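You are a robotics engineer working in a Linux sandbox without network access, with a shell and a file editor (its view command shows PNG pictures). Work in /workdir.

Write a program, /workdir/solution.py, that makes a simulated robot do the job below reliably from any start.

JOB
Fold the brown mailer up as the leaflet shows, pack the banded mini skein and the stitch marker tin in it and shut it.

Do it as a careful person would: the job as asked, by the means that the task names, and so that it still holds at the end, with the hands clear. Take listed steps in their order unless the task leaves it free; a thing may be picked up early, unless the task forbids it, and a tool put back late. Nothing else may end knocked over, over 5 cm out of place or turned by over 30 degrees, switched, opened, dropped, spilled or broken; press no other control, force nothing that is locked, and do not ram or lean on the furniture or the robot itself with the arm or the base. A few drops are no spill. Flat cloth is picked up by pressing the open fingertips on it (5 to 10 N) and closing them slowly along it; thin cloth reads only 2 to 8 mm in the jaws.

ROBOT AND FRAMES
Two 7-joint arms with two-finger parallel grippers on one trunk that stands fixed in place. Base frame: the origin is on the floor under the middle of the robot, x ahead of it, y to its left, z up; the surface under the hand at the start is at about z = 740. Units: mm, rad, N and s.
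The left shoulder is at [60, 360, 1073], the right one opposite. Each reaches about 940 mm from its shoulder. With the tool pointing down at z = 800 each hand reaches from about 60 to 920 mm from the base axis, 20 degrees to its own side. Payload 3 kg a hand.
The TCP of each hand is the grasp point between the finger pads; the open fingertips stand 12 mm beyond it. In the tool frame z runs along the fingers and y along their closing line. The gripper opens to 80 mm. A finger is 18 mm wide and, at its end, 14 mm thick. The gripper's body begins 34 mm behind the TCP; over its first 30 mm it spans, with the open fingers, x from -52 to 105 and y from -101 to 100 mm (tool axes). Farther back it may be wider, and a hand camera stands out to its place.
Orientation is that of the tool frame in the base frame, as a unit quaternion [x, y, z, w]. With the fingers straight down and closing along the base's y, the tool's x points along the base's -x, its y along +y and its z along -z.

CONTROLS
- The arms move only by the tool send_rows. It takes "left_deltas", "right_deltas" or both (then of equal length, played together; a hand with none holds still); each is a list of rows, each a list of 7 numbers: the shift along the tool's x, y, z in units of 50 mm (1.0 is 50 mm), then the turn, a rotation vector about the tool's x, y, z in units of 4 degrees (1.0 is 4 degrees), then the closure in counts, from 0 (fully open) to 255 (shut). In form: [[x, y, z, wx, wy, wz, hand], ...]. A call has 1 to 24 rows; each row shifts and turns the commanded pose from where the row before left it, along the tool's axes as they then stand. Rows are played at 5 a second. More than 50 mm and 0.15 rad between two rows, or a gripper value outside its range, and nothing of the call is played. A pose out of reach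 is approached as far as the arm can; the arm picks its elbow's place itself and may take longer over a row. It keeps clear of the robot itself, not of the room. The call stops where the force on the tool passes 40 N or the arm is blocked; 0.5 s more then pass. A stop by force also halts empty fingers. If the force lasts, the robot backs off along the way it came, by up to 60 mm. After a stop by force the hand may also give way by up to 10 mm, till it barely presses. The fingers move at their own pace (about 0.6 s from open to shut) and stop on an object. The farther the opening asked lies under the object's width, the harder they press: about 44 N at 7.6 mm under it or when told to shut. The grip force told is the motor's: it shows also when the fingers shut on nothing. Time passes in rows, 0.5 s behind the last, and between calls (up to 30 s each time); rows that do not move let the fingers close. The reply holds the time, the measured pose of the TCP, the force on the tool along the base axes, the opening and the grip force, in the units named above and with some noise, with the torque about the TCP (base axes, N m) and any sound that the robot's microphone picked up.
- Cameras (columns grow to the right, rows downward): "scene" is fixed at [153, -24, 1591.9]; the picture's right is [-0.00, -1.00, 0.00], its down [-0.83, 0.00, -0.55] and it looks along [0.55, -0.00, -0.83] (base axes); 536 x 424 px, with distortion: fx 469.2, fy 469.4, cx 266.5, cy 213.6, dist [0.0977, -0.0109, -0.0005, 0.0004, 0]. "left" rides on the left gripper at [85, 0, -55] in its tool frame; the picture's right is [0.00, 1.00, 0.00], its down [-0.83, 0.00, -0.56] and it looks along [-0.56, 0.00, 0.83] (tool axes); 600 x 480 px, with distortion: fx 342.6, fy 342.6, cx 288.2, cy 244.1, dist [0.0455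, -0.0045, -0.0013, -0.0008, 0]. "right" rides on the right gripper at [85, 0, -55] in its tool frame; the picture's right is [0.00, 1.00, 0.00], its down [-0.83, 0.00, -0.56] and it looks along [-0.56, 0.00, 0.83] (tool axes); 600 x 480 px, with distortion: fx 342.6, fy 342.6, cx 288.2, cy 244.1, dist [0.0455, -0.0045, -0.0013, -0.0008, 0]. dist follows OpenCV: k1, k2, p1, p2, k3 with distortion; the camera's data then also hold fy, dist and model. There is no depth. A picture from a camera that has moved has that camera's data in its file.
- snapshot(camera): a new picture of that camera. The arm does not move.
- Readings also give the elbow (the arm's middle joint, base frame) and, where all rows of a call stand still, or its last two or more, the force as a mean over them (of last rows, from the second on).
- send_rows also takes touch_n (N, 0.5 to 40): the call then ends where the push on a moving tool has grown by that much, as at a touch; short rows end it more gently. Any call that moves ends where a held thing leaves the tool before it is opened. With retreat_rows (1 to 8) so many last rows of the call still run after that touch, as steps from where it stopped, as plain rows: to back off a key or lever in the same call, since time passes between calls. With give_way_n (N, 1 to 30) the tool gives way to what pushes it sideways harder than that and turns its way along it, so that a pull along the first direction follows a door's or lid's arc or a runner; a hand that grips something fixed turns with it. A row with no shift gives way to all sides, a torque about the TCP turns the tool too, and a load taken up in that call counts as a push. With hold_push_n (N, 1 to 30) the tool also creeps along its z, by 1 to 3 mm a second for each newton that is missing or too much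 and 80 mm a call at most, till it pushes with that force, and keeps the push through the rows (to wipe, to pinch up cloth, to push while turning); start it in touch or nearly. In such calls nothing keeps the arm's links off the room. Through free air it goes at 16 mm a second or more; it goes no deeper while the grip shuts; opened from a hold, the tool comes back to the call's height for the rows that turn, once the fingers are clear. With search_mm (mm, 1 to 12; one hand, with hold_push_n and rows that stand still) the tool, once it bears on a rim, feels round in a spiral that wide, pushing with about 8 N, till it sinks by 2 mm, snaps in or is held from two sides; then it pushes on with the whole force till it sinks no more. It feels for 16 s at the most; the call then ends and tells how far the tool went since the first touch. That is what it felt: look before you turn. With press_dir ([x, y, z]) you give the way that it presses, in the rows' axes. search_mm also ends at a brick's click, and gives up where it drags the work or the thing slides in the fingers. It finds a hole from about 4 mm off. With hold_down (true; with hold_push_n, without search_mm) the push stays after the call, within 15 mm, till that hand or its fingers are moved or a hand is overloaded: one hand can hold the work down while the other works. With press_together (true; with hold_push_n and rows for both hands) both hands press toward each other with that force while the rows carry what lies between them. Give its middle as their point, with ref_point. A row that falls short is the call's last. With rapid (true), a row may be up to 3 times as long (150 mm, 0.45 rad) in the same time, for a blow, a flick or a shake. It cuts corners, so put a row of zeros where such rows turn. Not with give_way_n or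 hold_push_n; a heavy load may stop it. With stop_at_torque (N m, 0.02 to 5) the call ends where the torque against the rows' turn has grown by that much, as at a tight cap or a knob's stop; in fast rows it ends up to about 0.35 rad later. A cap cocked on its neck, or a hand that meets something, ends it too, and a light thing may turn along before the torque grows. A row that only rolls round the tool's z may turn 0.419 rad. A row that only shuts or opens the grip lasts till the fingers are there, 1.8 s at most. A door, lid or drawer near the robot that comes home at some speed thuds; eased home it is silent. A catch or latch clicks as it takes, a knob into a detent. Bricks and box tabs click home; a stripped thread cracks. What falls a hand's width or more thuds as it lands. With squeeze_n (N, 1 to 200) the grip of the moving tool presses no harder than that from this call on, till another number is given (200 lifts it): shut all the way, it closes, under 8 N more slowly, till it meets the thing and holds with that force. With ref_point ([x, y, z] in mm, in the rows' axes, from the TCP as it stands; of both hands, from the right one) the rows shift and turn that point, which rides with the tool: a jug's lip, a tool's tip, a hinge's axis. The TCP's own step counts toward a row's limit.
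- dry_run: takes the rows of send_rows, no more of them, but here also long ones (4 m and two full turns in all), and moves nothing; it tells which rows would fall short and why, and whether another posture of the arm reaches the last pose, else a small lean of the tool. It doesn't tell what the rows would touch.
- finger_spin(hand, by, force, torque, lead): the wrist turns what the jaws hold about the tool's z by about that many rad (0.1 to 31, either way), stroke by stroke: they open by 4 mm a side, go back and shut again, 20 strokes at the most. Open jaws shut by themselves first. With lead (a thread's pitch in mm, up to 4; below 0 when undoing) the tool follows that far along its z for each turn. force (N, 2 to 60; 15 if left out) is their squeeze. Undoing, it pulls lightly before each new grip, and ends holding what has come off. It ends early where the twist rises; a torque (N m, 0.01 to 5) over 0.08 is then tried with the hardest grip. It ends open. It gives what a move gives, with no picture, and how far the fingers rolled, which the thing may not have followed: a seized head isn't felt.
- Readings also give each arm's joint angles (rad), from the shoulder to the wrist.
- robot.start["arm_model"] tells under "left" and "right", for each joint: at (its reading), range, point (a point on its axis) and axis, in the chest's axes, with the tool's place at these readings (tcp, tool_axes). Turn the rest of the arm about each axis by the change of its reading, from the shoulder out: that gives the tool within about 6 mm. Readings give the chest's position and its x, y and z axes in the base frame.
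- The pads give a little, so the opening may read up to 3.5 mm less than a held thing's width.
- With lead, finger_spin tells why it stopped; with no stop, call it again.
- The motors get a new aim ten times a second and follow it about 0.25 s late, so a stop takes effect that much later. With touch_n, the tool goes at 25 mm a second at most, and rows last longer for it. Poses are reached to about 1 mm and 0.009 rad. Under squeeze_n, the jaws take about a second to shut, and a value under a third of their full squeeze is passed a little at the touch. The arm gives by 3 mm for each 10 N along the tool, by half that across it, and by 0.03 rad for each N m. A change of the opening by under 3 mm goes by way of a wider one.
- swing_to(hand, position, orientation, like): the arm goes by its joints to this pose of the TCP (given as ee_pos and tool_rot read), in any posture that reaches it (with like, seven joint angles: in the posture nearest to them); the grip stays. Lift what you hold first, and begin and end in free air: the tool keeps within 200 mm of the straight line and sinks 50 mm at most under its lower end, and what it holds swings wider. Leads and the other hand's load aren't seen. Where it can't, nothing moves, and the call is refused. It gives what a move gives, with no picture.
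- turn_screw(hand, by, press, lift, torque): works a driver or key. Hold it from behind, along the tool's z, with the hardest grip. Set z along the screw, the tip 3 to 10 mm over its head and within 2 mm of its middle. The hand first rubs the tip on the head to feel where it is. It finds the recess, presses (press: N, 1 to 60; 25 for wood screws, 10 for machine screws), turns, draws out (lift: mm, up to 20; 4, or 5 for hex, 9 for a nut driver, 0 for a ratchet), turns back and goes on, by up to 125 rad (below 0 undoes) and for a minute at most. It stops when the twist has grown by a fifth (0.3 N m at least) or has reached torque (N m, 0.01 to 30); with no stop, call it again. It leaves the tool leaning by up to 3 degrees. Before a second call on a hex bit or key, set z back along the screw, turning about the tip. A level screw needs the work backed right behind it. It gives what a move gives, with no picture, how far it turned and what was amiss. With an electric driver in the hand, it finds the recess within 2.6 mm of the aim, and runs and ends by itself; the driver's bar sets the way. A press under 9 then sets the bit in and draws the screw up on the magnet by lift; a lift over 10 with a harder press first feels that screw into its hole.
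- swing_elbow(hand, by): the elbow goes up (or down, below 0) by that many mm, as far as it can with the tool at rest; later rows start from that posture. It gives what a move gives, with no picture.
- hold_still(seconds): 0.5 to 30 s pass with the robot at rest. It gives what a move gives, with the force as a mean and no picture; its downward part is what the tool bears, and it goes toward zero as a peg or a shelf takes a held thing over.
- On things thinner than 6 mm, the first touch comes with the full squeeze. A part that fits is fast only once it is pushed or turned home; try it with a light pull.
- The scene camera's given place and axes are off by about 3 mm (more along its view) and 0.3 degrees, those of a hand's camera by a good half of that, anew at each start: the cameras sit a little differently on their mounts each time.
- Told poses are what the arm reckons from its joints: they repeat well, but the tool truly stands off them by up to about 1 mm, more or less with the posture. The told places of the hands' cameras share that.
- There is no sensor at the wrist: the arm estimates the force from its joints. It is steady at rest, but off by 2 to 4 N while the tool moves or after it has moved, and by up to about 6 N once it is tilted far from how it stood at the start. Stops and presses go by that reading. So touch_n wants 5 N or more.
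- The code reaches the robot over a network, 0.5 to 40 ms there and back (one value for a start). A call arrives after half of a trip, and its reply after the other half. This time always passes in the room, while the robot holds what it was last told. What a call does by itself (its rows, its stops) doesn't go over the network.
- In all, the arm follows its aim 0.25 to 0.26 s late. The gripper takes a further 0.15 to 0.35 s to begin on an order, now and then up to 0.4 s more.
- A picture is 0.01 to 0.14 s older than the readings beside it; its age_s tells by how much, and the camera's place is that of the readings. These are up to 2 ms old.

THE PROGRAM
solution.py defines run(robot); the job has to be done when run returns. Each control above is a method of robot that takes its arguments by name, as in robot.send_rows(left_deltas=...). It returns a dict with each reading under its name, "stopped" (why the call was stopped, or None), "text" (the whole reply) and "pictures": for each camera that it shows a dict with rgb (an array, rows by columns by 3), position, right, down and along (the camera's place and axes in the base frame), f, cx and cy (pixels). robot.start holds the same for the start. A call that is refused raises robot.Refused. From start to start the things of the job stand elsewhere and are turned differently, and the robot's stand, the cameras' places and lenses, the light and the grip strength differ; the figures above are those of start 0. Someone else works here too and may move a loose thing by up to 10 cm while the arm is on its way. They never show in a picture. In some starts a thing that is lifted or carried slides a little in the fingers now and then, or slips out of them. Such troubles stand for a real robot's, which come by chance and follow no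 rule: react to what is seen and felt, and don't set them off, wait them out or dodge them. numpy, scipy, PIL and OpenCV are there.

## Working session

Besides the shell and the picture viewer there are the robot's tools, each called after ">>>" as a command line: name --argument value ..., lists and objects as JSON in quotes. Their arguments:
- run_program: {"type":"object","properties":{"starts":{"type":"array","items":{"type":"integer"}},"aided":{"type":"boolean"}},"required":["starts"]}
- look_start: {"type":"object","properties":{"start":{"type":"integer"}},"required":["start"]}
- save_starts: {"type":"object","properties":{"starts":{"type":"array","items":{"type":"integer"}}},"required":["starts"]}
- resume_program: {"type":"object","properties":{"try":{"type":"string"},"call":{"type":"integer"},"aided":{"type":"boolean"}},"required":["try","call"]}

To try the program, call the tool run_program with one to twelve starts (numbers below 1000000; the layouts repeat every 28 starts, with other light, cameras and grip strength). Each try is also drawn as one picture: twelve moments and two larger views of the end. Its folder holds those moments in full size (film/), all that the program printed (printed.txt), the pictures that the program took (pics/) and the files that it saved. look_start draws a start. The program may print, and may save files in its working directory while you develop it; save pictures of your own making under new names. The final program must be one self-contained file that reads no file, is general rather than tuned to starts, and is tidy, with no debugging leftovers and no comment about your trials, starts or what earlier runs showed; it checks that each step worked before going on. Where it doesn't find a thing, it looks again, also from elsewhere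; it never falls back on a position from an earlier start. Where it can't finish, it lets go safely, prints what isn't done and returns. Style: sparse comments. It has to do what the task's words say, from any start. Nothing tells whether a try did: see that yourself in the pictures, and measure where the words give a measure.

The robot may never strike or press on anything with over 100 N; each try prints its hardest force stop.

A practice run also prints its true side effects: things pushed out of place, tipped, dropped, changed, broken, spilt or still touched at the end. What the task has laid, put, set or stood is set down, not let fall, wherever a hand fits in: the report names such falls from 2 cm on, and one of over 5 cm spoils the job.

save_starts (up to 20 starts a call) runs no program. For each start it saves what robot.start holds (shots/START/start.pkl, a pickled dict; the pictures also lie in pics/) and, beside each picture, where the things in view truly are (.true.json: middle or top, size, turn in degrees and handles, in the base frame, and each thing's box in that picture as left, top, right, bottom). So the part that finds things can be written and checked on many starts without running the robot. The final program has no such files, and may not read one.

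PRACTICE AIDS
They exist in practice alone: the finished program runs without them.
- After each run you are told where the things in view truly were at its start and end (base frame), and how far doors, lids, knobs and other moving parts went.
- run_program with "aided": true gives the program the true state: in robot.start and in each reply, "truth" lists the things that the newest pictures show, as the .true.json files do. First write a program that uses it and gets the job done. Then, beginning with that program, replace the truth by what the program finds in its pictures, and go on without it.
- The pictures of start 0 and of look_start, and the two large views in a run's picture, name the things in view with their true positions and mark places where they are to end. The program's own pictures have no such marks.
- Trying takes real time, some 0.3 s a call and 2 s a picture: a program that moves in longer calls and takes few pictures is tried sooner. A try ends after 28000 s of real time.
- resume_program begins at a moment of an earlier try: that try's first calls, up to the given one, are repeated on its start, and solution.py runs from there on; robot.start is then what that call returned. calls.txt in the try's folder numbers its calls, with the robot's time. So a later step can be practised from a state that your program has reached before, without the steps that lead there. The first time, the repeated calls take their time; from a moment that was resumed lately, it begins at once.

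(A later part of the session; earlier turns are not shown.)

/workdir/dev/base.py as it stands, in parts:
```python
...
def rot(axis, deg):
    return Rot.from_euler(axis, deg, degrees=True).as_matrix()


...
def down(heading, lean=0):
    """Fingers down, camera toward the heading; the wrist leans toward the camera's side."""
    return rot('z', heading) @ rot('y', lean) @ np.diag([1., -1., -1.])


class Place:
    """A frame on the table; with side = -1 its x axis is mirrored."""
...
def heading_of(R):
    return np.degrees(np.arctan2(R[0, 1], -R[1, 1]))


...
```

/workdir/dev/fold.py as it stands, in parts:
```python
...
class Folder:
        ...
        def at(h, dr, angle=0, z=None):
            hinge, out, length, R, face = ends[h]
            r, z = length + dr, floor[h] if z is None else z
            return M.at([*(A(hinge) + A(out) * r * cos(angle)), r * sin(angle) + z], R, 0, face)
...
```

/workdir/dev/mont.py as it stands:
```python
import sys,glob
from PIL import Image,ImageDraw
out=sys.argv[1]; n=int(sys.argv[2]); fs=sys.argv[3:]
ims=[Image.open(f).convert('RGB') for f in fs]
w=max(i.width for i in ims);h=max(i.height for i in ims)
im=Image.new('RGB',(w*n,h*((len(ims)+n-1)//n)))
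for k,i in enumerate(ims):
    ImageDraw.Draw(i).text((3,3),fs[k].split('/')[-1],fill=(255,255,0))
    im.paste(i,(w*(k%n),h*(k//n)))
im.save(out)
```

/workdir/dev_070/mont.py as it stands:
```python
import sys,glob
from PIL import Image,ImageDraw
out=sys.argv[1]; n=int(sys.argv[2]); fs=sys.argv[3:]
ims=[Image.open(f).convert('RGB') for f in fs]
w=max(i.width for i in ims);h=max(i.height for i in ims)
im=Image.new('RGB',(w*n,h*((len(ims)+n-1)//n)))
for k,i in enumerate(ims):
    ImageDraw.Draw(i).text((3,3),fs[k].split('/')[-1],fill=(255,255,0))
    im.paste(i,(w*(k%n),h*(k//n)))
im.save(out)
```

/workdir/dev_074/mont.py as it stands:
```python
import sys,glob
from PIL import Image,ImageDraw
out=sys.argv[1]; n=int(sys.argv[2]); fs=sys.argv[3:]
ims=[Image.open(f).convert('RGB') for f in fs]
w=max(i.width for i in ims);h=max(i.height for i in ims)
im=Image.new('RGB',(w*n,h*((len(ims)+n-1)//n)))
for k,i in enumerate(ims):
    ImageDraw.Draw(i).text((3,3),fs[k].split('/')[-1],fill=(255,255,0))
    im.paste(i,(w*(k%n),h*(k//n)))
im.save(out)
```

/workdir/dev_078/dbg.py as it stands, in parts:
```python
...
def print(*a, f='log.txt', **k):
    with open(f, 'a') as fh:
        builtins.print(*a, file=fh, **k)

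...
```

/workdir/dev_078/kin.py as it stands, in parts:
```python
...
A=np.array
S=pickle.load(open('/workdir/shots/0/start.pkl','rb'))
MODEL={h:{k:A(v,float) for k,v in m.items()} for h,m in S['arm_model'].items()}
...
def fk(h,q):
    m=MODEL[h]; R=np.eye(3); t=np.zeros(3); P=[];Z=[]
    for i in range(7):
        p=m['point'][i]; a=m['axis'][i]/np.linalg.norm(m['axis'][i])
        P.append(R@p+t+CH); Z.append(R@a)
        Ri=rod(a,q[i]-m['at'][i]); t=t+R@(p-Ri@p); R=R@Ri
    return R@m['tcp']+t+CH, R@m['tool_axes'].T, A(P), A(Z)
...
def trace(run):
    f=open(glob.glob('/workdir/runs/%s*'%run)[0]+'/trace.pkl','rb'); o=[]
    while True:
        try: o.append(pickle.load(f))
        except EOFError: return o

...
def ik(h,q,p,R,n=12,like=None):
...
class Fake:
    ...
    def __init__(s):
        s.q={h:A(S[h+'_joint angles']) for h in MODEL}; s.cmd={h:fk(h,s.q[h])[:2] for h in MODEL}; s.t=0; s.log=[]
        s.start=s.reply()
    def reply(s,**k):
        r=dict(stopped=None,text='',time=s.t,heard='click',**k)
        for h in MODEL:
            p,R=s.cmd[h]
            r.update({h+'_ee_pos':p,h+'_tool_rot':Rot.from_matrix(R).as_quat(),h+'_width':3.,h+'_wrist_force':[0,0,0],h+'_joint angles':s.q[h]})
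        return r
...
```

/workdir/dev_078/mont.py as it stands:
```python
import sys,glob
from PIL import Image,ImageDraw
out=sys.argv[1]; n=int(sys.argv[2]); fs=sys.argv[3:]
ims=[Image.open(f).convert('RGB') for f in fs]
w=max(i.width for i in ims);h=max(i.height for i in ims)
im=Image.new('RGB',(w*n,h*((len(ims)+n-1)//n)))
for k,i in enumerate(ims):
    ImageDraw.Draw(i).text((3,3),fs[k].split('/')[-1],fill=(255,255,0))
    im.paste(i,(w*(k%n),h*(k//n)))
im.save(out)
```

>>> run_program --starts '[362102,332342,215100,558758,559545,61174]' --aided false

```text
start 362102: the program ran to its end; ended at 811 s after 401 calls; force stops 0; side effects: none; picture: runs/080_start362102/film.png
truly, at the start (base frame, mm): brown mailer middle [436.0, -5.0, 741.0], turned -104.0 degrees; banded mini skein middle [365.0, 265.0, 752.0], turned 109.0 degrees; brown mailer inside top [439.0, -6.0, 743.0], turned -104.0 degrees; stitch marker tin middle [548.0, -237.0, 749.0], turned 150.0 degrees; brown mailer right inner wall middle [389.0, -200.0, 741.0], turned to 0.0 degrees (shut 90.0, open 0.0); brown mailer right wall top middle [397.0, -165.0, 741.0], turned to 0.0 degrees (shut 90.0, open 0.0); brown mailer right back ear middle [492.0, -136.0, 741.0], turned to 0.0 degrees (shut 90.0, open 0.0); brown mailer right outer wall middle [406.0, -129.0, 741.0], turned to -0.0 degrees (shut 90.0, open 0.0); brown mailer right lid wing middle [579.0, -150.0, 741.0], turned to 0.0 degrees (shut 90.0, open 0.0); brown mailer right front ear middle [325.0, -96.0, 741.0], turned to -0.0 degrees (shut 90.0, open 0.0); brown mailer left inner wall middle [482.0, 189.0, 741.0], turned to 0.0 degrees (shut 90.0, open 0.0); brown mailer left wall top middle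 [474.0, 154.0, 741.0], turned to 0.0 degrees (shut 90.0, open 0.0); brown mailer left back ear middle [546.0, 85.0, 741.0], turned to 0.0 degrees (shut 90.0, open 0.0); brown mailer left outer wall middle [465.0, 118.0, 741.0], turned to -0.0 degrees (shut 90.0, open 0.0); brown mailer back wall middle [521.0, -26.0, 741.0], turned to -0.0 degrees (shut 90.0, open 0.0); brown mailer lid middle [604.0, -46.0, 741.0], turned to -0.0 degrees (shut 90.0, open 0.0)
truly, at the end (base frame, mm): brown mailer right wall top middle [473.0, -243.0, 809.0], turned to 89.8 degrees (shut 90.0, open 0.0); brown mailer left wall top middle [509.0, -66.0, 809.0], turned to 88.6 degrees (shut 90.0, open 0.0); brown mailer right lid wing middle [478.0, -234.0, 782.0], turned to 92.9 degrees (shut 90.0, open 0.0); brown mailer right outer wall middle [472.0, -246.0, 775.0], turned to 89.6 degrees (shut 90.0, open 0.0); brown mailer right inner wall middle [474.0, -239.0, 776.0], turned to 89.6 degrees (shut 90.0, open 0.0); brown mailer left outer wall middle [510.0, -63.0, 775.0], turned to 89.6 degrees (shut 90.0, open 0.0); brown mailer left lid wing middle [511.0, -76.0, 782.0], turned to 92.3 degrees (shut 90.0, open 0.0); brown mailer left inner wall middle [508.0, -70.0, 776.0], turned to 90.8 degrees (shut 90.0, open 0.0); brown mailer lid middle [493.0, -155.0, 806.0], turned to 93.0 degrees (shut 90.0, open 0.0); brown mailer front wall middle [438.0, -144.0, 775.0], turned to 89.8 degrees (shut 90.0, open 0.0); brown mailer tuck flap middle [442.0, -145.0, 774.0], turned to 86.5 degrees (shut 90.0, open 0.0); brown mailer back wall middle [544.0, -165.0, 775.0], turned to 89.4 degrees (shut 90.0, open 0.0); mailer leaflet middle [843.0, 5.0, 873.0], turned -90.0 degrees
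truly, parts that move: brown mailer right inner wall turns from 90 (shut) to 0 (open) degrees: 0 at the start, 0 to 106.7 on the way, 89.6 at the end; brown mailer right wall top turns from 90 (shut) to 0 (open) degrees: 0 at the start, -3.9 to 93.7 on the way, 89.8 at the end; brown mailer right back ear turns from 90 (shut) to 0 (open) degrees: 0 at the start, -0.4 to 138.4 on the way, 89.5 at the end; brown mailer right outer wall turns from 90 (shut) to 0 (open) degrees: -0 at the start, -0 to 91 on the way, 89.6 at the end; brown mailer right lid wing turns from 90 (shut) to 0 (open) degrees: 0 at the start, -1.3 to 158.8 on the way, 92.9 at the end; brown mailer right front ear turns from 90 (shut) to 0 (open) degrees: -0 at the start, -44.4 to 160.3 on the way, 89.5 at the end; brown mailer left inner wall turns from 90 (shut) to 0 (open) degrees: 0 at the start, 0 to 125.7 on the way, 90.8 at the end; brown mailer left wall top turns from 90 (shut) to 0 (open) degrees: 0 at the start, -4 to 89.9 on the way, 88.6 at the end
Hitch: stopped in row 9 (right hand): the held thing left the tool; the commanded pose is now the measured one
The mailer is folded, packed and shut.

start 332342: the program ran to its end; ended at 1050 s after 546 calls; force stops 1, the hardest at 40 N; side effects: none; picture: runs/080_start332342/film.png
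truly, at the start (base frame, mm): brown mailer middle [411.0, 291.0, 741.0], turned -53.0 degrees; banded mini skein middle [412.0, 589.0, 752.0], turned -20.0 degrees; brown mailer inside top [414.0, 294.0, 743.0], turned -53.0 degrees; stitch marker tin middle [389.0, 12.0, 749.0], turned 51.0 degrees; brown mailer left outer wall middle [334.0, 393.0, 741.0], turned to -0.0 degrees (shut 90.0, open 0.0); brown mailer left wall top middle [312.0, 422.0, 741.0], turned to 0.0 degrees (shut 90.0, open 0.0); brown mailer left back ear middle [411.0, 434.0, 741.0], turned to 0.0 degrees (shut 90.0, open 0.0); brown mailer left inner wall middle [290.0, 451.0, 741.0], turned to 0.0 degrees (shut 90.0, open 0.0); brown mailer left front ear middle [273.0, 330.0, 741.0], turned to -0.0 degrees (shut 90.0, open 0.0); brown mailer back wall middle [481.0, 344.0, 741.0], turned to -0.0 degrees (shut 90.0, open 0.0); brown mailer left lid wing middle [485.0, 481.0, 741.0], turned to 0.0 degrees (shut 90.0, open 0.0); brown mailer front wall middle [341.0, 239.0, 741.0], turned to 0.0 degrees (shut 90.0, open 0.0); brown mailer lid middle [549.0, 396.0, 741.0], turned to -0.0 degrees (shut 90.0, open 0.0); brown mailer right front ear middle [411.0, 149.0, 741.0], turned to -0.0 degrees (shut 90.0, open 0.0); brown mailer right inner wall middle [531.0, 132.0, 741.0], turned to 0.0 degrees (shut 90.0, open 0.0); brown mailer right wall top middle [509.0, 160.0, 741.0], turned to 0.0 degrees (shut 90.0, open 0.0)
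truly, at the end (base frame, mm): brown mailer middle [481.0, 131.0, 741.0], turned -82.0 degrees; banded mini skein middle [412.0, 605.0, 752.0]; brown mailer inside top [485.0, 132.0, 743.0], turned -82.0 degrees; stitch marker tin middle [710.0, 495.0, 749.0], turned 51.0 degrees; brown mailer left lid wing middle [531.0, 246.0, 860.0], turned to 0.0 degrees (shut 90.0, open 0.0); brown mailer right lid wing middle [560.0, 34.0, 860.0], turned to 1.4 degrees (shut 90.0, open 0.0); brown mailer tuck flap middle [545.0, 140.0, 942.0], turned to 16.0 degrees (shut 90.0, open 0.0); brown mailer left wall top middle [469.0, 220.0, 809.0], turned to 89.1 degrees (shut 90.0, open 0.0); brown mailer right wall top middle [494.0, 42.0, 809.0], turned to 88.6 degrees (shut 90.0, open 0.0); brown mailer left front ear middle [438.0, 216.0, 774.0], turned to 89.5 degrees (shut 90.0, open 0.0); brown mailer left outer wall middle [468.0, 224.0, 775.0], turned to 89.6 degrees (shut 90.0, open 0.0); brown mailer right front ear middle [463.0, 37.0, 774.0], turned to 89.5 degrees (shut 90.0, open 0.0); brown mailer right outer wall middle [494.0, 38.0, 775.0], turned to 89.6 degrees (shut 90.0, open 0.0); brown mailer left inner wall middle [469.0, 217.0, 776.0], turned to 90.3 degrees (shut 90.0, open 0.0); brown mailer right inner wall middle [493.0, 45.0, 776.0], turned to 90.8 degrees (shut 90.0, open 0.0); brown mailer lid middle [546.0, 140.0, 860.0], turned to 0.4 degrees (shut 90.0, open 0.0)
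truly, parts that move: brown mailer left outer wall turns from 90 (shut) to 0 (open) degrees: -0 at the start, -0 to 90.6 on the way, 89.6 at the end; brown mailer left wall top turns from 90 (shut) to 0 (open) degrees: 0 at the start, -4 to 90.4 on the way, 89.1 at the end; brown mailer left back ear turns from 90 (shut) to 0 (open) degrees: 0 at the start, 0 to 140.5 on the way, 89.4 at the end; brown mailer left inner wall turns from 90 (shut) to 0 (open) degrees: 0 at the start, 0 to 129.8 on the way, 90.3 at the end; brown mailer left front ear turns from 90 (shut) to 0 (open) degrees: -0 at the start, -39 to 159.6 on the way, 89.5 at the end; brown mailer back wall turns from 90 (shut) to 0 (open) degrees: -0 at the start, -0.2 to 133.1 on the way, 84.4 at the end; brown mailer left lid wing turns from 90 (shut) to 0 (open) degrees: 0 at the start, 0 to 0.1 on the way, 0 at the end; brown mailer front wall turns from 90 (shut) to 0 (open) degrees: 0 at the start, -0.2 to 151 on the way, 88.8 at the end
Hitch: out of reach: row 9 (row 9: the arm would meet the other arm; short by 5.0 mm and 0.0 rad)
Hitch: out of reach: row 6 (row 6: joint 6 at its end (1 is at the shoulder); short by 4.0 mm and 0.0 rad)
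Hitch: out of reach: row 6 (row 6: joint 6 at its end (1 is at the shoulder); short by 3.0 mm and 0.0 rad)
Hitch: out of reach: row 6 (row 6: joint 6 at its end (1 is at the shoulder); short by 3.0 mm and 0.0 rad)
Hitch: out of reach: row 6 (row 6: joint 6 at its end (1 is at the shoulder); short by 3.0 mm and 0.0 rad)
Hitch: out of reach: row 6 (row 6: joint 6 at its end (1 is at the shoulder); short by 3.0 mm and 0.0 rad)
Hitch: out of reach: row 9 (row 9: joint 6 at its end (1 is at the shoulder); short by 5.0 mm and 0.0 rad)
Not done: packing the skein and all that follows it (it failed six times).

start 215100: the program ran to its end; ended at 799 s after 387 calls; force stops 0; side effects: banded mini skein was let fall 3 cm into its place; picture: runs/080_start215100/film.png
truly, at the start (base frame, mm): brown mailer middle [440.0, 86.0, 741.0], turned -94.0 degrees; banded mini skein middle [376.0, 385.0, 752.0], turned -9.0 degrees; brown mailer inside top [444.0, 86.0, 743.0], turned -94.0 degrees; stitch marker tin middle [503.0, -252.0, 749.0], turned 150.0 degrees; brown mailer left inner wall middle [454.0, 286.0, 741.0], turned to 0.0 degrees (shut 90.0, open 0.0); brown mailer left wall top middle [451.0, 250.0, 741.0], turned to 0.0 degrees (shut 90.0, open 0.0); brown mailer left back ear middle [534.0, 194.0, 741.0], turned to 0.0 degrees (shut 90.0, open 0.0); brown mailer left outer wall middle [449.0, 213.0, 741.0], turned to -0.0 degrees (shut 90.0, open 0.0); brown mailer right inner wall middle [426.0, -113.0, 741.0], turned to 0.0 degrees (shut 90.0, open 0.0); brown mailer right back ear middle [518.0, -33.0, 741.0], turned to 0.0 degrees (shut 90.0, open 0.0); brown mailer right wall top middle [429.0, -77.0, 741.0], turned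 to 0.0 degrees (shut 90.0, open 0.0); brown mailer right lid wing middle [606.0, -32.0, 741.0], turned to 0.0 degrees (shut 90.0, open 0.0); brown mailer left lid wing middle [620.0, 181.0, 741.0], turned to 0.0 degrees (shut 90.0, open 0.0); brown mailer right outer wall middle [431.0, -41.0, 741.0], turned to -0.0 degrees (shut 90.0, open 0.0); brown mailer left front ear middle [362.0, 206.0, 741.0], turned to -0.0 degrees (shut 90.0, open 0.0); brown mailer back wall middle [528.0, 80.0, 741.0], turned to -0.0 degrees (shut 90.0, open 0.0)
truly, at the end (base frame, mm): brown mailer left wall top middle [480.0, 204.0, 809.0], turned to 89.6 degrees (shut 90.0, open 0.0); brown mailer right wall top middle [520.0, 28.0, 809.0], turned to 88.8 degrees (shut 90.0, open 0.0); brown mailer left lid wing middle [485.0, 195.0, 782.0], turned to 93.1 degrees (shut 90.0, open 0.0); brown mailer left outer wall middle [479.0, 207.0, 775.0], turned to 89.6 degrees (shut 90.0, open 0.0); brown mailer left inner wall middle [481.0, 200.0, 776.0], turned to 89.8 degrees (shut 90.0, open 0.0); brown mailer right lid wing middle [521.0, 37.0, 782.0], turned to 91.8 degrees (shut 90.0, open 0.0); brown mailer right outer wall middle [521.0, 25.0, 775.0], turned to 89.6 degrees (shut 90.0, open 0.0); brown mailer right inner wall middle [520.0, 32.0, 776.0], turned to 90.5 degrees (shut 90.0, open 0.0); brown mailer lid middle [502.0, 116.0, 807.0], turned to 91.8 degrees (shut 90.0, open 0.0); brown mailer tuck flap middle [451.0, 104.0, 775.0], turned to 87.7 degrees (shut 90.0, open 0.0); brown mailer front wall middle [447.0, 104.0, 775.0], turned to 89.8 degrees (shut 90.0, open 0.0); brown mailer back wall middle [553.0, 128.0, 775.0], turned to 90.1 degrees (shut 90.0, open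 0.0); pink toddler t-shirt middle [430.0, 572.0, 762.0], its own corners (two of the hem, then the upper outer ends) [[486.0, 618.0, 756.0], [483.0, 586.0, 741.0], [427.0, 601.0, 741.0], [484.0, 469.0, 741.0]], the middle of its top edge [396.0, 556.0, 744.0], 23% lying open; mailer leaflet middle [842.0, 40.0, 873.0], turned -90.0 degrees; folded toddler t-shirt middle [655.0, 561.0, 770.0], turned -89.0 degrees
truly, parts that move: brown mailer left inner wall turns from 90 (shut) to 0 (open) degrees: 0 at the start, 0 to 111.6 on the way, 89.8 at the end; brown mailer left wall top turns from 90 (shut) to 0 (open) degrees: 0 at the start, -4 to 97.5 on the way, 89.6 at the end; brown mailer left back ear turns from 90 (shut) to 0 (open) degrees: 0 at the start, 0 to 141.3 on the way, 89.5 at the end; brown mailer left outer wall turns from 90 (shut) to 0 (open) degrees: -0 at the start, -0 to 90.7 on the way, 89.6 at the end; brown mailer right inner wall turns from 90 (shut) to 0 (open) degrees: 0 at the start, 0 to 127.8 on the way, 90.5 at the end; brown mailer right back ear turns from 90 (shut) to 0 (open) degrees: 0 at the start, 0 to 140 on the way, 89.5 at the end; brown mailer right wall top turns from 90 (shut) to 0 (open) degrees: 0 at the start, -4 to 90.2 on the way, 88.8 at the end; brown mailer right lid wing turns from 90 (shut) to 0 (open) degrees: 0 at the start, 0 to 159.9 on the way, 91.8 at the end
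The mailer is folded, packed and shut.

start 558758: the program ran to its end; ended at 740 s after 358 calls; force stops 0; side effects: none; picture: runs/080_start558758/film.png
truly, at the start (base frame, mm): brown mailer middle [407.0, -76.0, 741.0], turned -114.0 degrees; banded mini skein middle [643.0, 253.0, 752.0], turned -144.0 degrees; brown mailer inside top [411.0, -77.0, 743.0], turned -114.0 degrees; stitch marker tin middle [433.0, -323.0, 749.0], turned -76.0 degrees; brown mailer right lid wing middle [521.0, -244.0, 741.0], turned to 0.0 degrees (shut 90.0, open 0.0); brown mailer tuck flap middle [640.0, -181.0, 741.0], turned to -0.0 degrees (shut 90.0, open 0.0); brown mailer lid middle [565.0, -147.0, 741.0], turned to -0.0 degrees (shut 90.0, open 0.0); brown mailer right back ear middle [439.0, -215.0, 741.0], turned to 0.0 degrees (shut 90.0, open 0.0); brown mailer left inner wall middle [489.0, 107.0, 741.0], turned to 0.0 degrees (shut 90.0, open 0.0); brown mailer left wall top middle [474.0, 74.0, 741.0], turned to 0.0 degrees (shut 90.0, open 0.0); brown mailer left outer wall middle [459.0, 40.0, 741.0], turned to -0.0 degrees (shut 90.0, open 0.0); brown mailer back wall middle [487.0, -112.0, 741.0], turned to -0.0 degrees (shut 90.0, open 0.0); brown mailer left back ear middle [532.0, -7.0, 741.0], turned to 0.0 degrees (shut 90.0, open 0.0); brown mailer right wall top middle [340.0, -225.0, 741.0], turned to 0.0 degrees (shut 90.0, open 0.0); brown mailer right inner wall middle [325.0, -258.0, 741.0], turned to 0.0 degrees (shut 90.0, open 0.0); brown mailer left front ear middle [375.0, 63.0, 741.0], turned to -0.0 degrees (shut 90.0, open 0.0)
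truly, at the end (base frame, mm): brown mailer right wall top middle [481.0, -243.0, 809.0], turned to 88.5 degrees (shut 90.0, open 0.0); brown mailer left wall top middle [512.0, -66.0, 809.0], turned to 89.5 degrees (shut 90.0, open 0.0); brown mailer right front ear middle [449.0, -238.0, 775.0], turned to 89.4 degrees (shut 90.0, open 0.0); brown mailer left front ear middle [480.0, -60.0, 775.0], turned to 89.4 degrees (shut 90.0, open 0.0); brown mailer right lid wing middle [487.0, -237.0, 782.0], turned to 89.1 degrees (shut 90.0, open 0.0); brown mailer right outer wall middle [481.0, -247.0, 775.0], turned to 89.6 degrees (shut 90.0, open 0.0); brown mailer right inner wall middle [482.0, -240.0, 776.0], turned to 90.9 degrees (shut 90.0, open 0.0); brown mailer left outer wall middle [512.0, -62.0, 775.0], turned to 89.6 degrees (shut 90.0, open 0.0); brown mailer left lid wing middle [515.0, -76.0, 782.0], turned to 92.9 degrees (shut 90.0, open 0.0); brown mailer left inner wall middle [511.0, -69.0, 776.0], turned to 89.9 degrees (shut 90.0, open 0.0); brown mailer lid middle [500.0, -155.0, 807.0], turned to 93.8 degrees (shut 90.0, open 0.0); brown mailer tuck flap middle [448.0, -146.0, 775.0], turned to 85.4 degrees (shut 90.0, open 0.0); brown mailer front wall middle [441.0, -145.0, 775.0], turned to 85.9 degrees (shut 90.0, open 0.0); brown mailer back wall middle [551.0, -164.0, 775.0], turned to 88.0 degrees (shut 90.0, open 0.0); mailer leaflet middle [852.0, 14.0, 873.0], turned -88.0 degrees
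truly, parts that move: brown mailer right lid wing turns from 90 (shut) to 0 (open) degrees: 0 at the start, -1 to 158.6 on the way, 89.1 at the end; brown mailer tuck flap turns from 90 (shut) to 0 (open) degrees: -0 at the start, -10.3 to 114.8 on the way, 85.4 at the end; brown mailer lid turns from 90 (shut) to 0 (open) degrees: -0 at the start, -16.9 to 93.8 on the way, 93.8 at the end; brown mailer right back ear turns from 90 (shut) to 0 (open) degrees: 0 at the start, -1 to 139.4 on the way, 89.5 at the end; brown mailer left inner wall turns from 90 (shut) to 0 (open) degrees: 0 at the start, 0 to 113.7 on the way, 89.9 at the end; brown mailer left wall top turns from 90 (shut) to 0 (open) degrees: 0 at the start, -4 to 97.8 on the way, 89.5 at the end; brown mailer left outer wall turns from 90 (shut) to 0 (open) degrees: -0 at the start, -0.1 to 90.5 on the way, 89.6 at the end; brown mailer back wall turns from 90 (shut) to 0 (open) degrees: -0 at the start, -0.1 to 135.1 on the way, 88 at the end
The mailer is folded, packed and shut.

start 559545: the program ran to its end; ended at 769 s after 371 calls; force stops 0; side effects: none; picture: runs/080_start559545/film.png
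truly, at the start (base frame, mm): brown mailer middle [448.0, 319.0, 741.0], turned -60.0 degrees; banded mini skein middle [392.0, 658.0, 752.0], turned 38.0 degrees; brown mailer inside top [452.0, 321.0, 743.0], turned -60.0 degrees; stitch marker tin middle [613.0, 5.0, 749.0], turned 104.0 degrees; brown mailer left outer wall middle [384.0, 429.0, 741.0], turned to -0.0 degrees (shut 90.0, open 0.0); brown mailer left wall top middle [366.0, 461.0, 741.0], turned to 0.0 degrees (shut 90.0, open 0.0); brown mailer left back ear middle [465.0, 461.0, 741.0], turned to 0.0 degrees (shut 90.0, open 0.0); brown mailer left inner wall middle [348.0, 492.0, 741.0], turned to 0.0 degrees (shut 90.0, open 0.0); brown mailer left front ear middle [317.0, 374.0, 741.0], turned to -0.0 degrees (shut 90.0, open 0.0); brown mailer left lid wing middle [544.0, 499.0, 741.0], turned to 0.0 degrees (shut 90.0, open 0.0); brown mailer back wall middle [524.0, 363.0, 741.0], turned to -0.0 degrees (shut 90.0, open 0.0); brown mailer front wall middle [373.0, 275.0, 741.0], turned to 0.0 degrees (shut 90.0, open 0.0); brown mailer lid middle [598.0, 406.0, 741.0], turned to -0.0 degrees (shut 90.0, open 0.0); brown mailer right inner wall middle [549.0, 146.0, 741.0], turned to 0.0 degrees (shut 90.0, open 0.0); brown mailer right wall top middle [531.0, 178.0, 741.0], turned to 0.0 degrees (shut 90.0, open 0.0); brown mailer right back ear middle [580.0, 264.0, 741.0], turned to 0.0 degrees (shut 90.0, open 0.0)
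truly, at the end (base frame, mm): brown mailer middle [491.0, 173.0, 741.0], turned -79.0 degrees; brown mailer left wall top middle [473.0, 261.0, 809.0], turned to 88.8 degrees (shut 90.0, open 0.0); brown mailer right wall top middle [508.0, 85.0, 809.0], turned to 89.6 degrees (shut 90.0, open 0.0); brown mailer left front ear middle [442.0, 255.0, 775.0], turned to 89.5 degrees (shut 90.0, open 0.0); brown mailer left lid wing middle [479.0, 253.0, 783.0], turned to 93.1 degrees (shut 90.0, open 0.0); brown mailer left outer wall middle [472.0, 265.0, 775.0], turned to 89.6 degrees (shut 90.0, open 0.0); brown mailer right front ear middle [478.0, 78.0, 775.0], turned to 89.5 degrees (shut 90.0, open 0.0); brown mailer left inner wall middle [473.0, 258.0, 776.0], turned to 90.6 degrees (shut 90.0, open 0.0); brown mailer right lid wing middle [511.0, 95.0, 783.0], turned to 93.1 degrees (shut 90.0, open 0.0); brown mailer right outer wall middle [509.0, 81.0, 775.0], turned to 89.6 degrees (shut 90.0, open 0.0); brown mailer right inner wall middle [508.0, 88.0, 776.0], turned to 89.8 degrees (shut 90.0, open 0.0); brown mailer lid middle [495.0, 174.0, 807.0], turned to 93.6 degrees (shut 90.0, open 0.0); brown mailer tuck flap middle [442.0, 163.0, 776.0], turned to 85.6 degrees (shut 90.0, open 0.0); brown mailer front wall middle [436.0, 162.0, 775.0], turned to 87.7 degrees (shut 90.0, open 0.0); brown mailer back wall middle [545.0, 184.0, 775.0], turned to 87.7 degrees (shut 90.0, open 0.0)
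truly, parts that move: brown mailer left outer wall turns from 90 (shut) to 0 (open) degrees: -0 at the start, -0 to 90.5 on the way, 89.6 at the end; brown mailer left wall top turns from 90 (shut) to 0 (open) degrees: 0 at the start, -4 to 90.3 on the way, 88.8 at the end; brown mailer left back ear turns from 90 (shut) to 0 (open) degrees: 0 at the start, -1.9 to 141.4 on the way, 89.5 at the end; brown mailer left inner wall turns from 90 (shut) to 0 (open) degrees: 0 at the start, 0 to 127.5 on the way, 90.6 at the end; brown mailer left front ear turns from 90 (shut) to 0 (open) degrees: -0 at the start, -28.2 to 153.8 on the way, 89.5 at the end; brown mailer left lid wing turns from 90 (shut) to 0 (open) degrees: 0 at the start, -1.3 to 158.9 on the way, 93.1 at the end; brown mailer back wall turns from 90 (shut) to 0 (open) degrees: -0 at the start, -0 to 135.9 on the way, 87.7 at the end; brown mailer front wall turns from 90 (shut) to 0 (open) degrees: 0 at the start, 0 to 148.6 on the way, 87.7 at the end
The mailer is folded, packed and shut.

start 61174: the program ran to its end; ended at 759 s after 363 calls; force stops 0; side effects: none; picture: runs/080_start61174/film.png
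truly, at the start (base frame, mm): brown mailer middle [532.0, 29.0, 741.0], turned -29.0 degrees; banded mini skein middle [449.0, 349.0, 752.0], turned 85.0 degrees; brown mailer inside top [534.0, 33.0, 743.0], turned -29.0 degrees; stitch marker tin middle [475.0, -300.0, 749.0], turned 66.0 degrees; brown mailer right front ear middle [590.0, -101.0, 741.0], turned to -0.0 degrees (shut 90.0, open 0.0); brown mailer front wall middle [490.0, -47.0, 741.0], turned to 0.0 degrees (shut 90.0, open 0.0); brown mailer right outer wall middle [643.0, -32.0, 741.0], turned to -0.0 degrees (shut 90.0, open 0.0); brown mailer left lid wing middle [521.0, 233.0, 741.0], turned to 0.0 degrees (shut 90.0, open 0.0); brown mailer right wall top middle [675.0, -49.0, 741.0], turned to 0.0 degrees (shut 90.0, open 0.0); brown mailer right inner wall middle [707.0, -67.0, 741.0], turned to 0.0 degrees (shut 90.0, open 0.0); brown mailer left back ear middle [473.0, 160.0, 741.0], turned to 0.0 degrees (shut 90.0, open 0.0); brown mailer lid middle [615.0, 182.0, 741.0], turned to -0.0 degrees (shut 90.0, open 0.0); brown mailer tuck flap middle [655.0, 254.0, 741.0], turned to -0.0 degrees (shut 90.0, open 0.0); brown mailer back wall middle [574.0, 106.0, 741.0], turned to -0.0 degrees (shut 90.0, open 0.0); brown mailer left front ear middle [391.0, 9.0, 741.0], turned to -0.0 degrees (shut 90.0, open 0.0); brown mailer left outer wall middle [420.0, 90.0, 741.0], turned to -0.0 degrees (shut 90.0, open 0.0)
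truly, at the end (base frame, mm): brown mailer right wall top middle [469.0, -201.0, 809.0], turned to 89.6 degrees (shut 90.0, open 0.0); brown mailer left wall top middle [502.0, -24.0, 809.0], turned to 89.1 degrees (shut 90.0, open 0.0); brown mailer right lid wing middle [475.0, -194.0, 781.0], turned to 90.5 degrees (shut 90.0, open 0.0); brown mailer right outer wall middle [469.0, -205.0, 775.0], turned to 89.6 degrees (shut 90.0, open 0.0); brown mailer left front ear middle [472.0, -19.0, 774.0], turned to 89.5 degrees (shut 90.0, open 0.0); brown mailer right inner wall middle [470.0, -198.0, 776.0], turned to 89.8 degrees (shut 90.0, open 0.0); brown mailer left outer wall middle [502.0, -21.0, 775.0], turned to 89.6 degrees (shut 90.0, open 0.0); brown mailer left lid wing middle [504.0, -33.0, 781.0], turned to 91.1 degrees (shut 90.0, open 0.0); brown mailer left inner wall middle [501.0, -28.0, 776.0], turned to 90.3 degrees (shut 90.0, open 0.0); brown mailer lid middle [488.0, -113.0, 806.0], turned to 93.6 degrees (shut 90.0, open 0.0); brown mailer front wall middle [432.0, -103.0, 775.0], turned to 89.6 degrees (shut 90.0, open 0.0); brown mailer tuck flap middle [436.0, -104.0, 774.0], turned to 85.8 degrees (shut 90.0, open 0.0); brown mailer back wall middle [539.0, -123.0, 775.0], turned to 88.9 degrees (shut 90.0, open 0.0)
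truly, parts that move: brown mailer right front ear turns from 90 (shut) to 0 (open) degrees: -0 at the start, -38.1 to 158.5 on the way, 89.5 at the end; brown mailer front wall turns from 90 (shut) to 0 (open) degrees: 0 at the start, 0 to 150.8 on the way, 89.6 at the end; brown mailer right outer wall turns from 90 (shut) to 0 (open) degrees: -0 at the start, -0 to 90.5 on the way, 89.6 at the end; brown mailer left lid wing turns from 90 (shut) to 0 (open) degrees: 0 at the start, 0 to 159.2 on the way, 91.1 at the end; brown mailer right wall top turns from 90 (shut) to 0 (open) degrees: 0 at the start, -4 to 91.2 on the way, 89.6 at the end; brown mailer right inner wall turns from 90 (shut) to 0 (open) degrees: 0 at the start, 0 to 132 on the way, 89.8 at the end; brown mailer left back ear turns from 90 (shut) to 0 (open) degrees: 0 at the start, 0 to 141.4 on the way, 89.5 at the end; brown mailer lid turns from 90 (shut) to 0 (open) degrees: -0 at the start, -14 to 93.6 on the way, 93.6 at the end
The mailer is folded, packed and shut.
```

```bash
cd /workdir; grep -v DRIFT runs/080_start332342/log.txt | grep -B4 "Hitch" | cut -c1-170 | head -34; for s in 558758 559545 61174 362102; do grep -E "tuck_in|^LOOK.*lid" runs/080_start$s/log.txt | cut -c1-120; done; python3 dev/mont.py /tmp/m.png 2 $(ls runs/080_start558758/pics/*.png | tail -2) $(ls runs/080_start559545/pics/*.png | tail -2)
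```

```text
64 114s feel_table l(643 249 0.7)w0.0  touch
65 115s feel_table l(643 249 1.9)w0.0  
66 118s buckle l(634 246 2.2)F(8 3 -1)w0.0 r(236 100 0.5)F(-6 -4 2)w0.0  
67 121s buckle r(241 102 32.5)F(-17 -6 1)w0.0  right hand out of reach, approached as far as the arm can: row 9 (row 9: the arm would meet the other arm; short by 5.0 mm 
Hitch: out of reach: row 9 (row 9: the arm would meet the other arm; short by 5.0 mm and 0.0 rad)
--
295 596s stand r(434 -427 289.9)w79.7  
297 600s pack l(494 127 95.1)w14.4  
298 602s set_down l(494 127 95.2)w14.4  
299 604s set_down l(495 127 83.0)w14.4  left hand out of reach, approached as far as the arm can: row 6 (row 6: joint 6 at its end (1 is at the shoulder); short by 4.0 mm
Hitch: out of reach: row 6 (row 6: joint 6 at its end (1 is at the shoulder); short by 4.0 mm and 0.0 rad)
--
340 677s stand r(434 -426 290.0)w79.7  
342 682s pack l(495 126 95.0)w14.1  
343 684s set_down l(495 126 95.2)w14.1  
344 686s set_down l(495 126 81.5)w14.1  left hand out of reach, approached as far as the arm can: row 6 (row 6: joint 6 at its end (1 is at the shoulder); short by 3.0 mm
Hitch: out of reach: row 6 (row 6: joint 6 at its end (1 is at the shoulder); short by 3.0 mm and 0.0 rad)
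--
384 758s stand r(434 -426 290.0)w79.7  
386 763s pack l(495 126 94.3)w14.1  
387 765s set_down l(495 126 94.6)w14.1  
388 767s set_down l(495 126 81.7)w14.1  left hand out of reach, approached as far as the arm can: row 6 (row 6: joint 6 at its end (1 is at the shoulder); short by 3.0 mm
Hitch: out of reach: row 6 (row 6: joint 6 at its end (1 is at the shoulder); short by 3.0 mm and 0.0 rad)
--
428 838s stand r(434 -426 289.8)w79.7  
430 843s pack l(495 127 94.6)w14.4  
431 845s set_down l(494 127 94.9)w14.4  
432 847s set_down l(494 127 82.0)w14.4  left hand out of reach, approached as far as the arm can: row 6 (row 6: joint 6 at its end (1 is at the shoulder); short by 3.0 mm
Hitch: out of reach: row 6 (row 6: joint 6 at its end (1 is at the shoulder); short by 3.0 mm and 0.0 rad)
--
471 919s stand r(435 -425 289.3)w79.7  
473 924s pack l(495 127 94.3)w14.1  
474 926s set_down l(495 127 94.6)w14.1  
475 928s set_down l(495 126 81.6)w14.1  left hand out of reach, approached as far as the arm can: row 6 (row 6: joint 6 at its end (1 is at the shoulder); short by 3.0 mm
LOOK  x 406 y -108 yaw -99 front 92 back 76 lid -4 tuck 16 left front ear -25 left back ear -0 right front ear -23 right
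LOOK  x 502 y -151 yaw -96 lid 31 left wing 92
347 710s tuck_in l(448 -131 165.4)w0.0 r(534 -180 90.3)w76.1  
348 714s tuck_in l(463 -132 101.7)w0.0 r(530 -180 86.6)w76.1  
349 716s tuck_in l(451 -131 73.5)w0.0 r(523 -179 78.5)w76.1  
350 718s tuck_in l(419 9 150.0)w0.0  
351 723s tuck_in r(518 -179 63.5)w76.0  
353 735s tuck_in r(581 -185 136.0)w76.0  
LOOK  x 497 y -154 yaw -100 lid 94 tuck 86
LOOK  x 405 y -211 yaw -105 front 90 back 76 lid -5 tuck 16 left front ear -14 left back ear -1 right front ear -13 righ
LOOK  x 496 y -171 yaw -97 lid 31 left wing 92
360 740s tuck_in l(528 200 90.5)w76.0 r(443 149 164.1)w0.0  
361 744s tuck_in l(525 200 86.8)w76.0 r(458 151 101.0)w0.0  
362 746s tuck_in l(517 199 79.1)w76.0 r(447 149 73.0)w0.0  
363 748s tuck_in r(416 10 149.9)w0.0  
364 753s tuck_in l(512 198 63.0)w76.0  
366 765s tuck_in l(575 206 136.2)w76.0  
LOOK  x 490 y -173 yaw -101 lid 94 tuck 86
LOOK  x 446 y -88 yaw -100 front 90 back 75 lid -1 tuck 14 left front ear -20 left back ear -1 right front ear -19 right
LOOK  x 491 y -110 yaw -97 lid 31 left wing 92
352 729s tuck_in l(437 -89 164.6)w0.0 r(524 -139 89.0)w76.2  
353 733s tuck_in l(452 -91 101.7)w0.0 r(519 -138 86.5)w75.9  
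354 735s tuck_in l(441 -89 73.1)w0.0 r(512 -137 78.0)F(5 -4 -0)w76.2  
355 737s tuck_in l(409 51 149.4)w0.0  
356 742s tuck_in r(506 -137 62.2)w76.2  
358 754s tuck_in r(570 -145 135.5)w75.9  
LOOK  x 485 y -113 yaw -100 lid 94 tuck 86
LOOK  x 386 y -106 yaw -99 front 92 back 75 lid -5 tuck 16 left front ear -26 left back ear 0 right front ear -28 right 
LOOK  x 496 y -151 yaw -98 lid 30 left wing 92
390 781s tuck_in l(444 -128 165.2)w0.0 r(528 -180 90.2)w75.6  
391 785s tuck_in l(459 -131 101.7)w0.0 r(525 -180 87.0)w75.8  
392 788s tuck_in l(447 -128 73.2)w0.0 r(517 -178 78.7)w75.6  
393 790s tuck_in l(417 11 150.3)w0.0  
394 794s tuck_in r(512 -178 63.0)w75.6  
396 806s tuck_in r(576 -187 136.6)w75.6  
LOOK  x 492 y -154 yaw -101 lid 94 tuck 86
```

View /tmp/m.png

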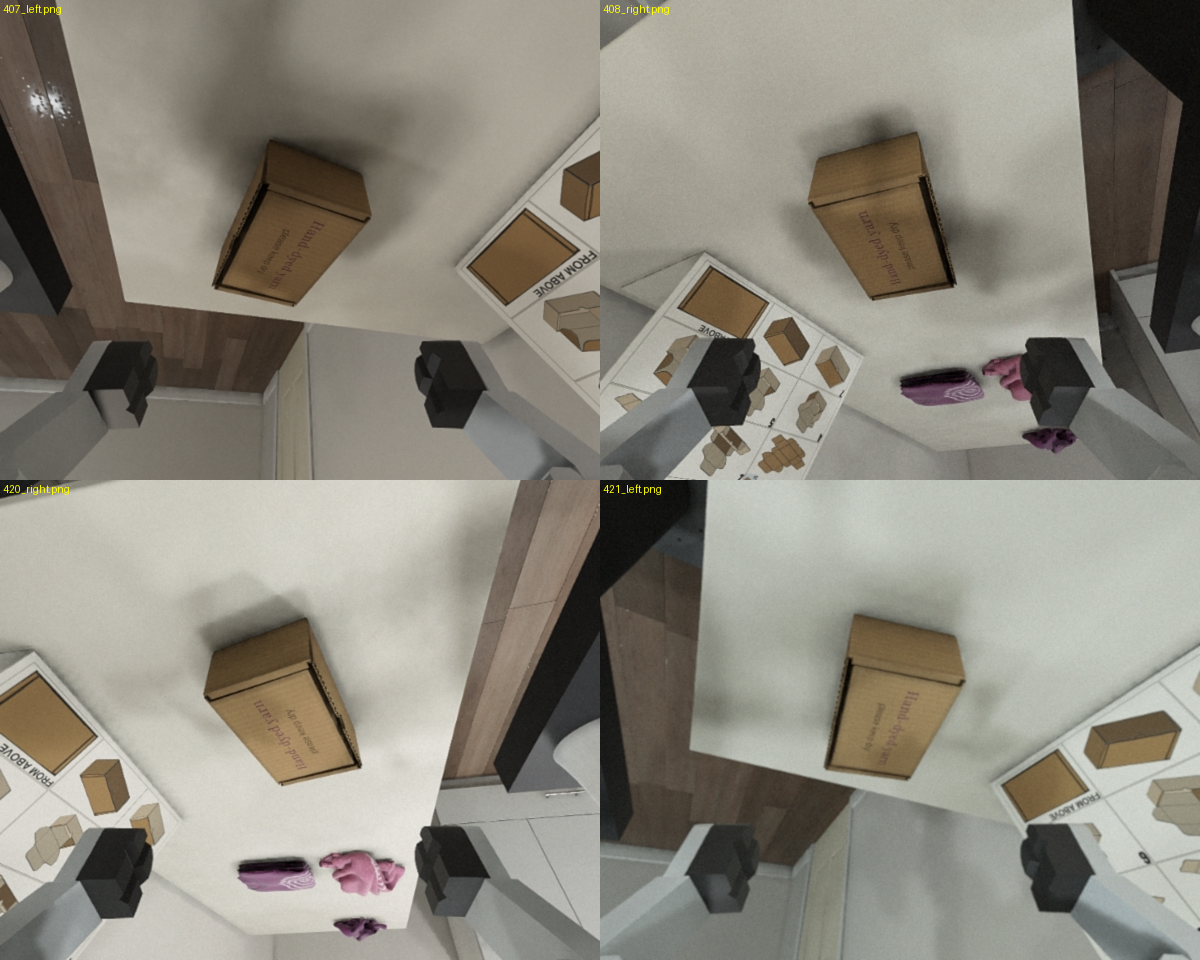

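```bash
cd /workdir/dev; cat > t1.py <<'E'
from env import *
import kin
print(kin.MODEL['left']['range'].T.round(2).tolist())
for d in sorted(glob.glob('/workdir/runs/0[78][089]_*')):
    if '070' in d: continue
    T=trace(d.split('/')[-1]); L=open(d+'/log.txt').read(); L=L[L.index('STEP 7'):]
    L=L[:L.index('STEP 8')] if 'STEP 8' in L else L
    m=re.findall(r'\n\d+ \d+s pack .*\n(?:.*\n){1,2}?(\d+) \d+s set_down (.)\(\S+ \S+ ([678]\d\.\d)',L)
    if m:
        n,h,z=m[-1]; h={'l':'left','r':'right'}[h]; r=T[int(n)]
        print(d[-14:],h[0],z,A(r[h+'_ee_pos']).round(),r[h+'_joint angles'],A(r[h+'_elbow']).round(),round(heading_of(Rot.from_quat(r[h+'_tool_rot']).as_matrix())))
E
python3 t1.py; grep "^STEP" ../runs/080_start558758/log.txt | tr '\n' ';'
```

```text
[[-2.86, -1.73, -2.86, 0.1, -2.86, -0.58, -3.65], [2.86, 1.73, 2.86, 3.04, 2.86, 3.12, 2.08]]
78_start126056 l 70.2 [ 510. -110.  819.] [0.942, 0.623, -0.084, 1.934, -1.325, 0.546, 0.012] [ 213.  161. 1282.] 56
78_start236851 l 70.0 [ 509. -150.  819.] [0.918, 0.691, 0.0, 1.813, -1.258, 0.623, -0.049] [ 221.  149. 1264.] 56
78_start334073 l 70.1 [ 509. -148.  819.] [0.977, 0.688, -0.07, 1.824, -1.232, 0.592, -0.056] [ 213.  144. 1265.] 56
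078_start54698 l 70.2 [ 529. -109.  819.] [0.838, 0.649, 0.003, 1.887, -1.353, 0.574, -0.017] [ 231.  169. 1275.] 56
78_start781797 l 70.5 [ 508. -116.  820.] [1.04, 0.658, -0.305, 1.892, -1.843, 0.124, 1.272] [ 211.  152. 1275.] 108
78_start794722 l 70.0 [ 510. -149.  819.] [0.819, 0.695, 0.115, 1.81, -1.332, 0.675, -0.031] [ 234.  160. 1263.] 56
078_start80672 l 69.9 [510. 106. 819.] [-1.635, -0.759, 2.255, 2.595, -0.113, -0.534, -0.054] [ 140.  109. 1266.] 124
078_start86850 l 70.2 [ 512. -116.  819.] [0.993, 0.653, -0.257, 1.894, -1.822, 0.148, 1.239] [ 217.  158. 1276.] 109
79_start157928 l 69.7 [511. 166. 819.] [-0.143, 0.363, 0.496, 2.429, -2.445, 0.424, 1.541] [ 244.  347. 1343.] 124
79_start233621 l 70.9 [ 509. -151.  820.] [0.942, 0.689, -0.026, 1.815, -1.248, 0.614, -0.056] [ 217.  147. 1264.] 56
79_start285532 l 69.5 [ 510. -149.  819.] [0.97, 0.691, -0.061, 1.819, -1.227, 0.599, -0.054] [ 214.  144. 1264.] 56
79_start617272 l 70.2 [506. -74. 819.] [0.654, 0.569, 0.072, 2.011, -2.051, 0.272, 1.288] [ 247.  209. 1295.] 108
79_start678058 l 70.0 [508. 167. 819.] [-1.154, -1.208, 1.995, 2.461, 2.396, 0.496, -2.079] [   4.   48. 1153.] 125
79_start745035 l 69.8 [ 509. -149.  819.] [0.96, 0.689, -0.049, 1.82, -1.246, 0.604, -0.047] [ 215.  146. 1264.] 56
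79_start769362 l 70.0 [ 507. -154.  819.] [0.967, 0.689, -0.175, 1.833, -1.663, 0.206, 1.08] [ 222.  151. 1265.] 108
79_start786197 l 70.7 [ 508. -156.  820.] [1.192, 0.744, -0.45, 1.822, -1.541, 0.052, 1.073] [ 193.  124. 1255.] 107
80_start215100 l 70.4 [509. 115. 820.] [-1.407, -0.81, 2.032, 2.506, -0.553, -0.073, -0.325] [  91.   97. 1265.] 71
80_start332342 l 77.5 [487. 128. 827.] [-1.59, -0.71, 2.227, 2.697, -0.079, -0.569, -0.105] [ 130.  117. 1280.] 124
80_start362102 l 69.9 [ 507. -154.  819.] [0.932, 0.686, -0.136, 1.836, -1.674, 0.218, 1.075] [ 226.  155. 1266.] 108
80_start558758 l 70.7 [ 508. -155.  820.] [1.122, 0.717, -0.358, 1.829, -1.58, 0.113, 1.087] [ 201.  133. 1260.] 109
80_start559545 l 70.4 [508. 176. 820.] [-1.429, -0.881, 1.953, 2.606, -0.604, -0.248, -0.323] [  99.   89. 1250.] 71
080_start61174 l 70.3 [ 508. -115.  819.] [0.974, 0.642, -0.229, 1.904, -1.852, 0.166, 1.262] [ 218.  161. 1278.] 109
STEP 0 lifting the front and back after call 48;STEP 1 folding the front and back after call 65;STEP 2 folding the ears in after call 96;STEP 3 folding the ears in after call 122;STEP 4 lifting the sides after call 148;STEP 5 locking the first side after call 164;STEP 6 locking the second side after call 201;STEP 7 packing the skein after call 238;STEP 8 packing the tin after call 266;STEP 9 creasing the flaps of the lid after call 296;STEP 10 lowering the lid after call 323;STEP 11 shutting the lid after call 346;
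```

```bash
cd /workdir/dev; cat > t1.py <<'E'
from env import *
import kin
np.set_printoptions(precision=2)
rng=np.random.default_rng(0); lo,hi=kin.MODEL['left']['range'].T
for x,y in ((480,130),(500,110),(500,230)):
  for hd,end in ((-22,1),(158,1),(-22,-1),(158,-1)):
    M=Place([x,y,740],-82,end); p,R,_=M.at([-5,13,70],rot('x',40)@rot('y',9)@down(hd)); S=[]
    if not 0<heading_of(R)<180: continue
    for i in range(120):
        q,e,w=kin.ik('left',rng.uniform(lo,hi)*.7,p,R,50)
        if e<1 and w<.01 and q[1]>0: S.append((kin.fk('left',q)[2][3],q,np.minimum(q-lo,hi-q).min()))
    print(x,y,round(heading_of(R)),len(S))
    seen=set()
    for el,q,m in sorted(S,key=lambda s:(s[1][5]>0,s[0][1])):
        k=(q[5]>0,int(el[1]//130),q[4]>0)
        if k not in seen and el[2]>1100 and m>.1: seen.add(k); print('   ',el.round(),q,round(m,2))
E
python3 t1.py; grep -v DRIFT ../runs/080_start332342/log.txt | sed -n '/^STEP 7/,/Hitch/p' | cut -c1-100; python3 - <<'E'
from env import *
T=trace('080_start332342')
for n in range(283,300): print(n,T[n].get('left_joint angles'),T[n]['left_elbow'])
E
```

```text
480 130 72 42
    [  81.   66. 1214.] [ 1.77  1.03 -1.25  2.23 -2.07 -0.31  1.27] 0.27
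    [ 105.   80. 1235.] [ 1.62  0.87 -0.82  2.11  2.69 -0.27 -3.41] 0.17
    [ 107.  123. 1293.] [ 1.69  0.7  -1.14  2.47 -1.36  0.02  0.37] 0.57
    [ 118.  136. 1304.] [ 1.64  0.64 -1.09  2.46 -1.44  0.07  0.41] 0.58
    [ 203.  261. 1349.] [ 0.64  0.31 -0.07  2.45 -1.7   0.55  0.41] 0.58
    [ 278.  393. 1314.] [-0.48  0.58  1.05  2.48 -1.88  1.    0.3 ] 0.55
480 130 124 19
    [  35.   72. 1224.] [ 1.91  0.95 -1.05  2.38  2.53  0.24 -2.36] 0.33
    [ 194.  236. 1344.] [ 0.93  0.35 -0.42  2.39 -2.48  0.27  1.92] 0.16
    [ 213.  275. 1349.] [ 0.52  0.31 -0.03  2.42 -2.39  0.36  1.73] 0.35
    [ 269.  412. 1319.] [-0.57  0.55  1.    2.51 -2.29  0.69  1.28] 0.53
    [ 296.  531. 1220.] [-0.9   1.01  1.25  2.57 -2.35  1.03  0.95] 0.46
500 110 72 39
    [  89.   56. 1189.] [ 1.73  1.12 -1.25  2.1  -2.1  -0.39  1.36] 0.18
    [  55.   73. 1228.] [ 1.82  0.91 -0.93  2.47  0.84 -0.04 -1.45] 0.54
    [  20.   56. 1186.] [ 1.93  1.07 -0.99  2.4   1.3   0.11 -1.79] 0.64
    [ 137.  145. 1307.] [ 1.53  0.6  -0.98  2.39 -1.34  0.14  0.29] 0.64
    [ 225.  271. 1340.] [ 0.42  0.36  0.16  2.38 -1.67  0.61  0.34] 0.66
    [ 298.  396. 1294.] [-0.46  0.68  1.06  2.4  -1.88  1.06  0.25] 0.63
500 110 124 40
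    [  25.   58. 1193.] [ 1.93  1.06 -1.06  2.32  2.36  0.28 -2.11] 0.5
    [ 195.  211. 1330.] [ 1.04  0.43 -0.52  2.29 -2.46  0.21  1.95] 0.13
    [ 238.  297. 1339.] [ 0.23  0.37  0.26  2.37 -2.27  0.41  1.54] 0.54
    [ 312.  540. 1176.] [-0.88  1.16  1.27  2.51 -2.36  1.13  0.84] 0.5
500 230 72 32
    [ 112.   81. 1235.] [ 1.62  0.89 -0.95  2.32  2.56 -0.02 -3.35] 0.3
    [ 119.   85. 1240.] [ 1.64  0.92 -1.19  2.7  -0.48 -0.41 -0.48] 0.17
    [  -3.   41. 1107.] [ 2.    1.35 -1.11  2.5   2.03  0.42 -2.43] 0.38
    [ 166.  159. 1308.] [ 1.4   0.61 -1.05  2.38 -2.29  0.06  1.09] 0.57
    [ 200.  261. 1351.] [ 0.87  0.32 -0.55  2.49 -2.04  0.35  0.61] 0.55
    [ 248.  445. 1326.] [-0.78  0.52  1.06  2.57 -2.07  0.86  0.26] 0.47
500 230 124 17
    [ 223.  323. 1354.] [ 0.18  0.28  0.09  2.46 -2.76  0.33  1.88] 0.1
    [ 239.  549. 1270.] [-1.11  0.8   1.18  2.59 -2.47  0.73  0.97] 0.4
STEP 7 packing the skein after call 281
282 568s stand r(304 -651 289.8)w79.7  
284 573s take l(443 575 60.8)w80.0  
286 575s take l(446 578 35.9)w49.0  
287 578s take l(446 578 6.0)w49.0  
288 581s take l(446 578 6.0)w14.4  
ASTRAY skein 3
290 582s take l(445 578 20.8)w14.4  
291 586s pack l(368 367 182.8)w14.4  
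292 591s stand r(463 -69 269.5)w79.7  
LOOK  x 481 y -131 yaw -98
295 596s stand r(434 -427 289.9)w79.7  
297 600s pack l(494 127 95.1)w14.4  
298 602s set_down l(494 127 95.2)w14.4  
299 604s set_down l(495 127 83.0)w14.4  left hand out of reach, approached as far as the arm can: ro
Hitch: out of reach: row 6 (row 6: joint 6 at its end (1 is at the shoulder); short by 4.0 mm and 0.
283 [-0.045, -0.613, 0.072, 2.815, 0.374, 0.874, -1.429] [-54.0, 349.0, 1379.1]
284 [-0.592, 0.332, 0.148, 2.367, -0.442, 0.784, -0.389] [216.1, 450.1, 1344.9]Traceback (most recent call last):
  File "<stdin>", line 3, in <module>
KeyError: 'left_elbow'
```

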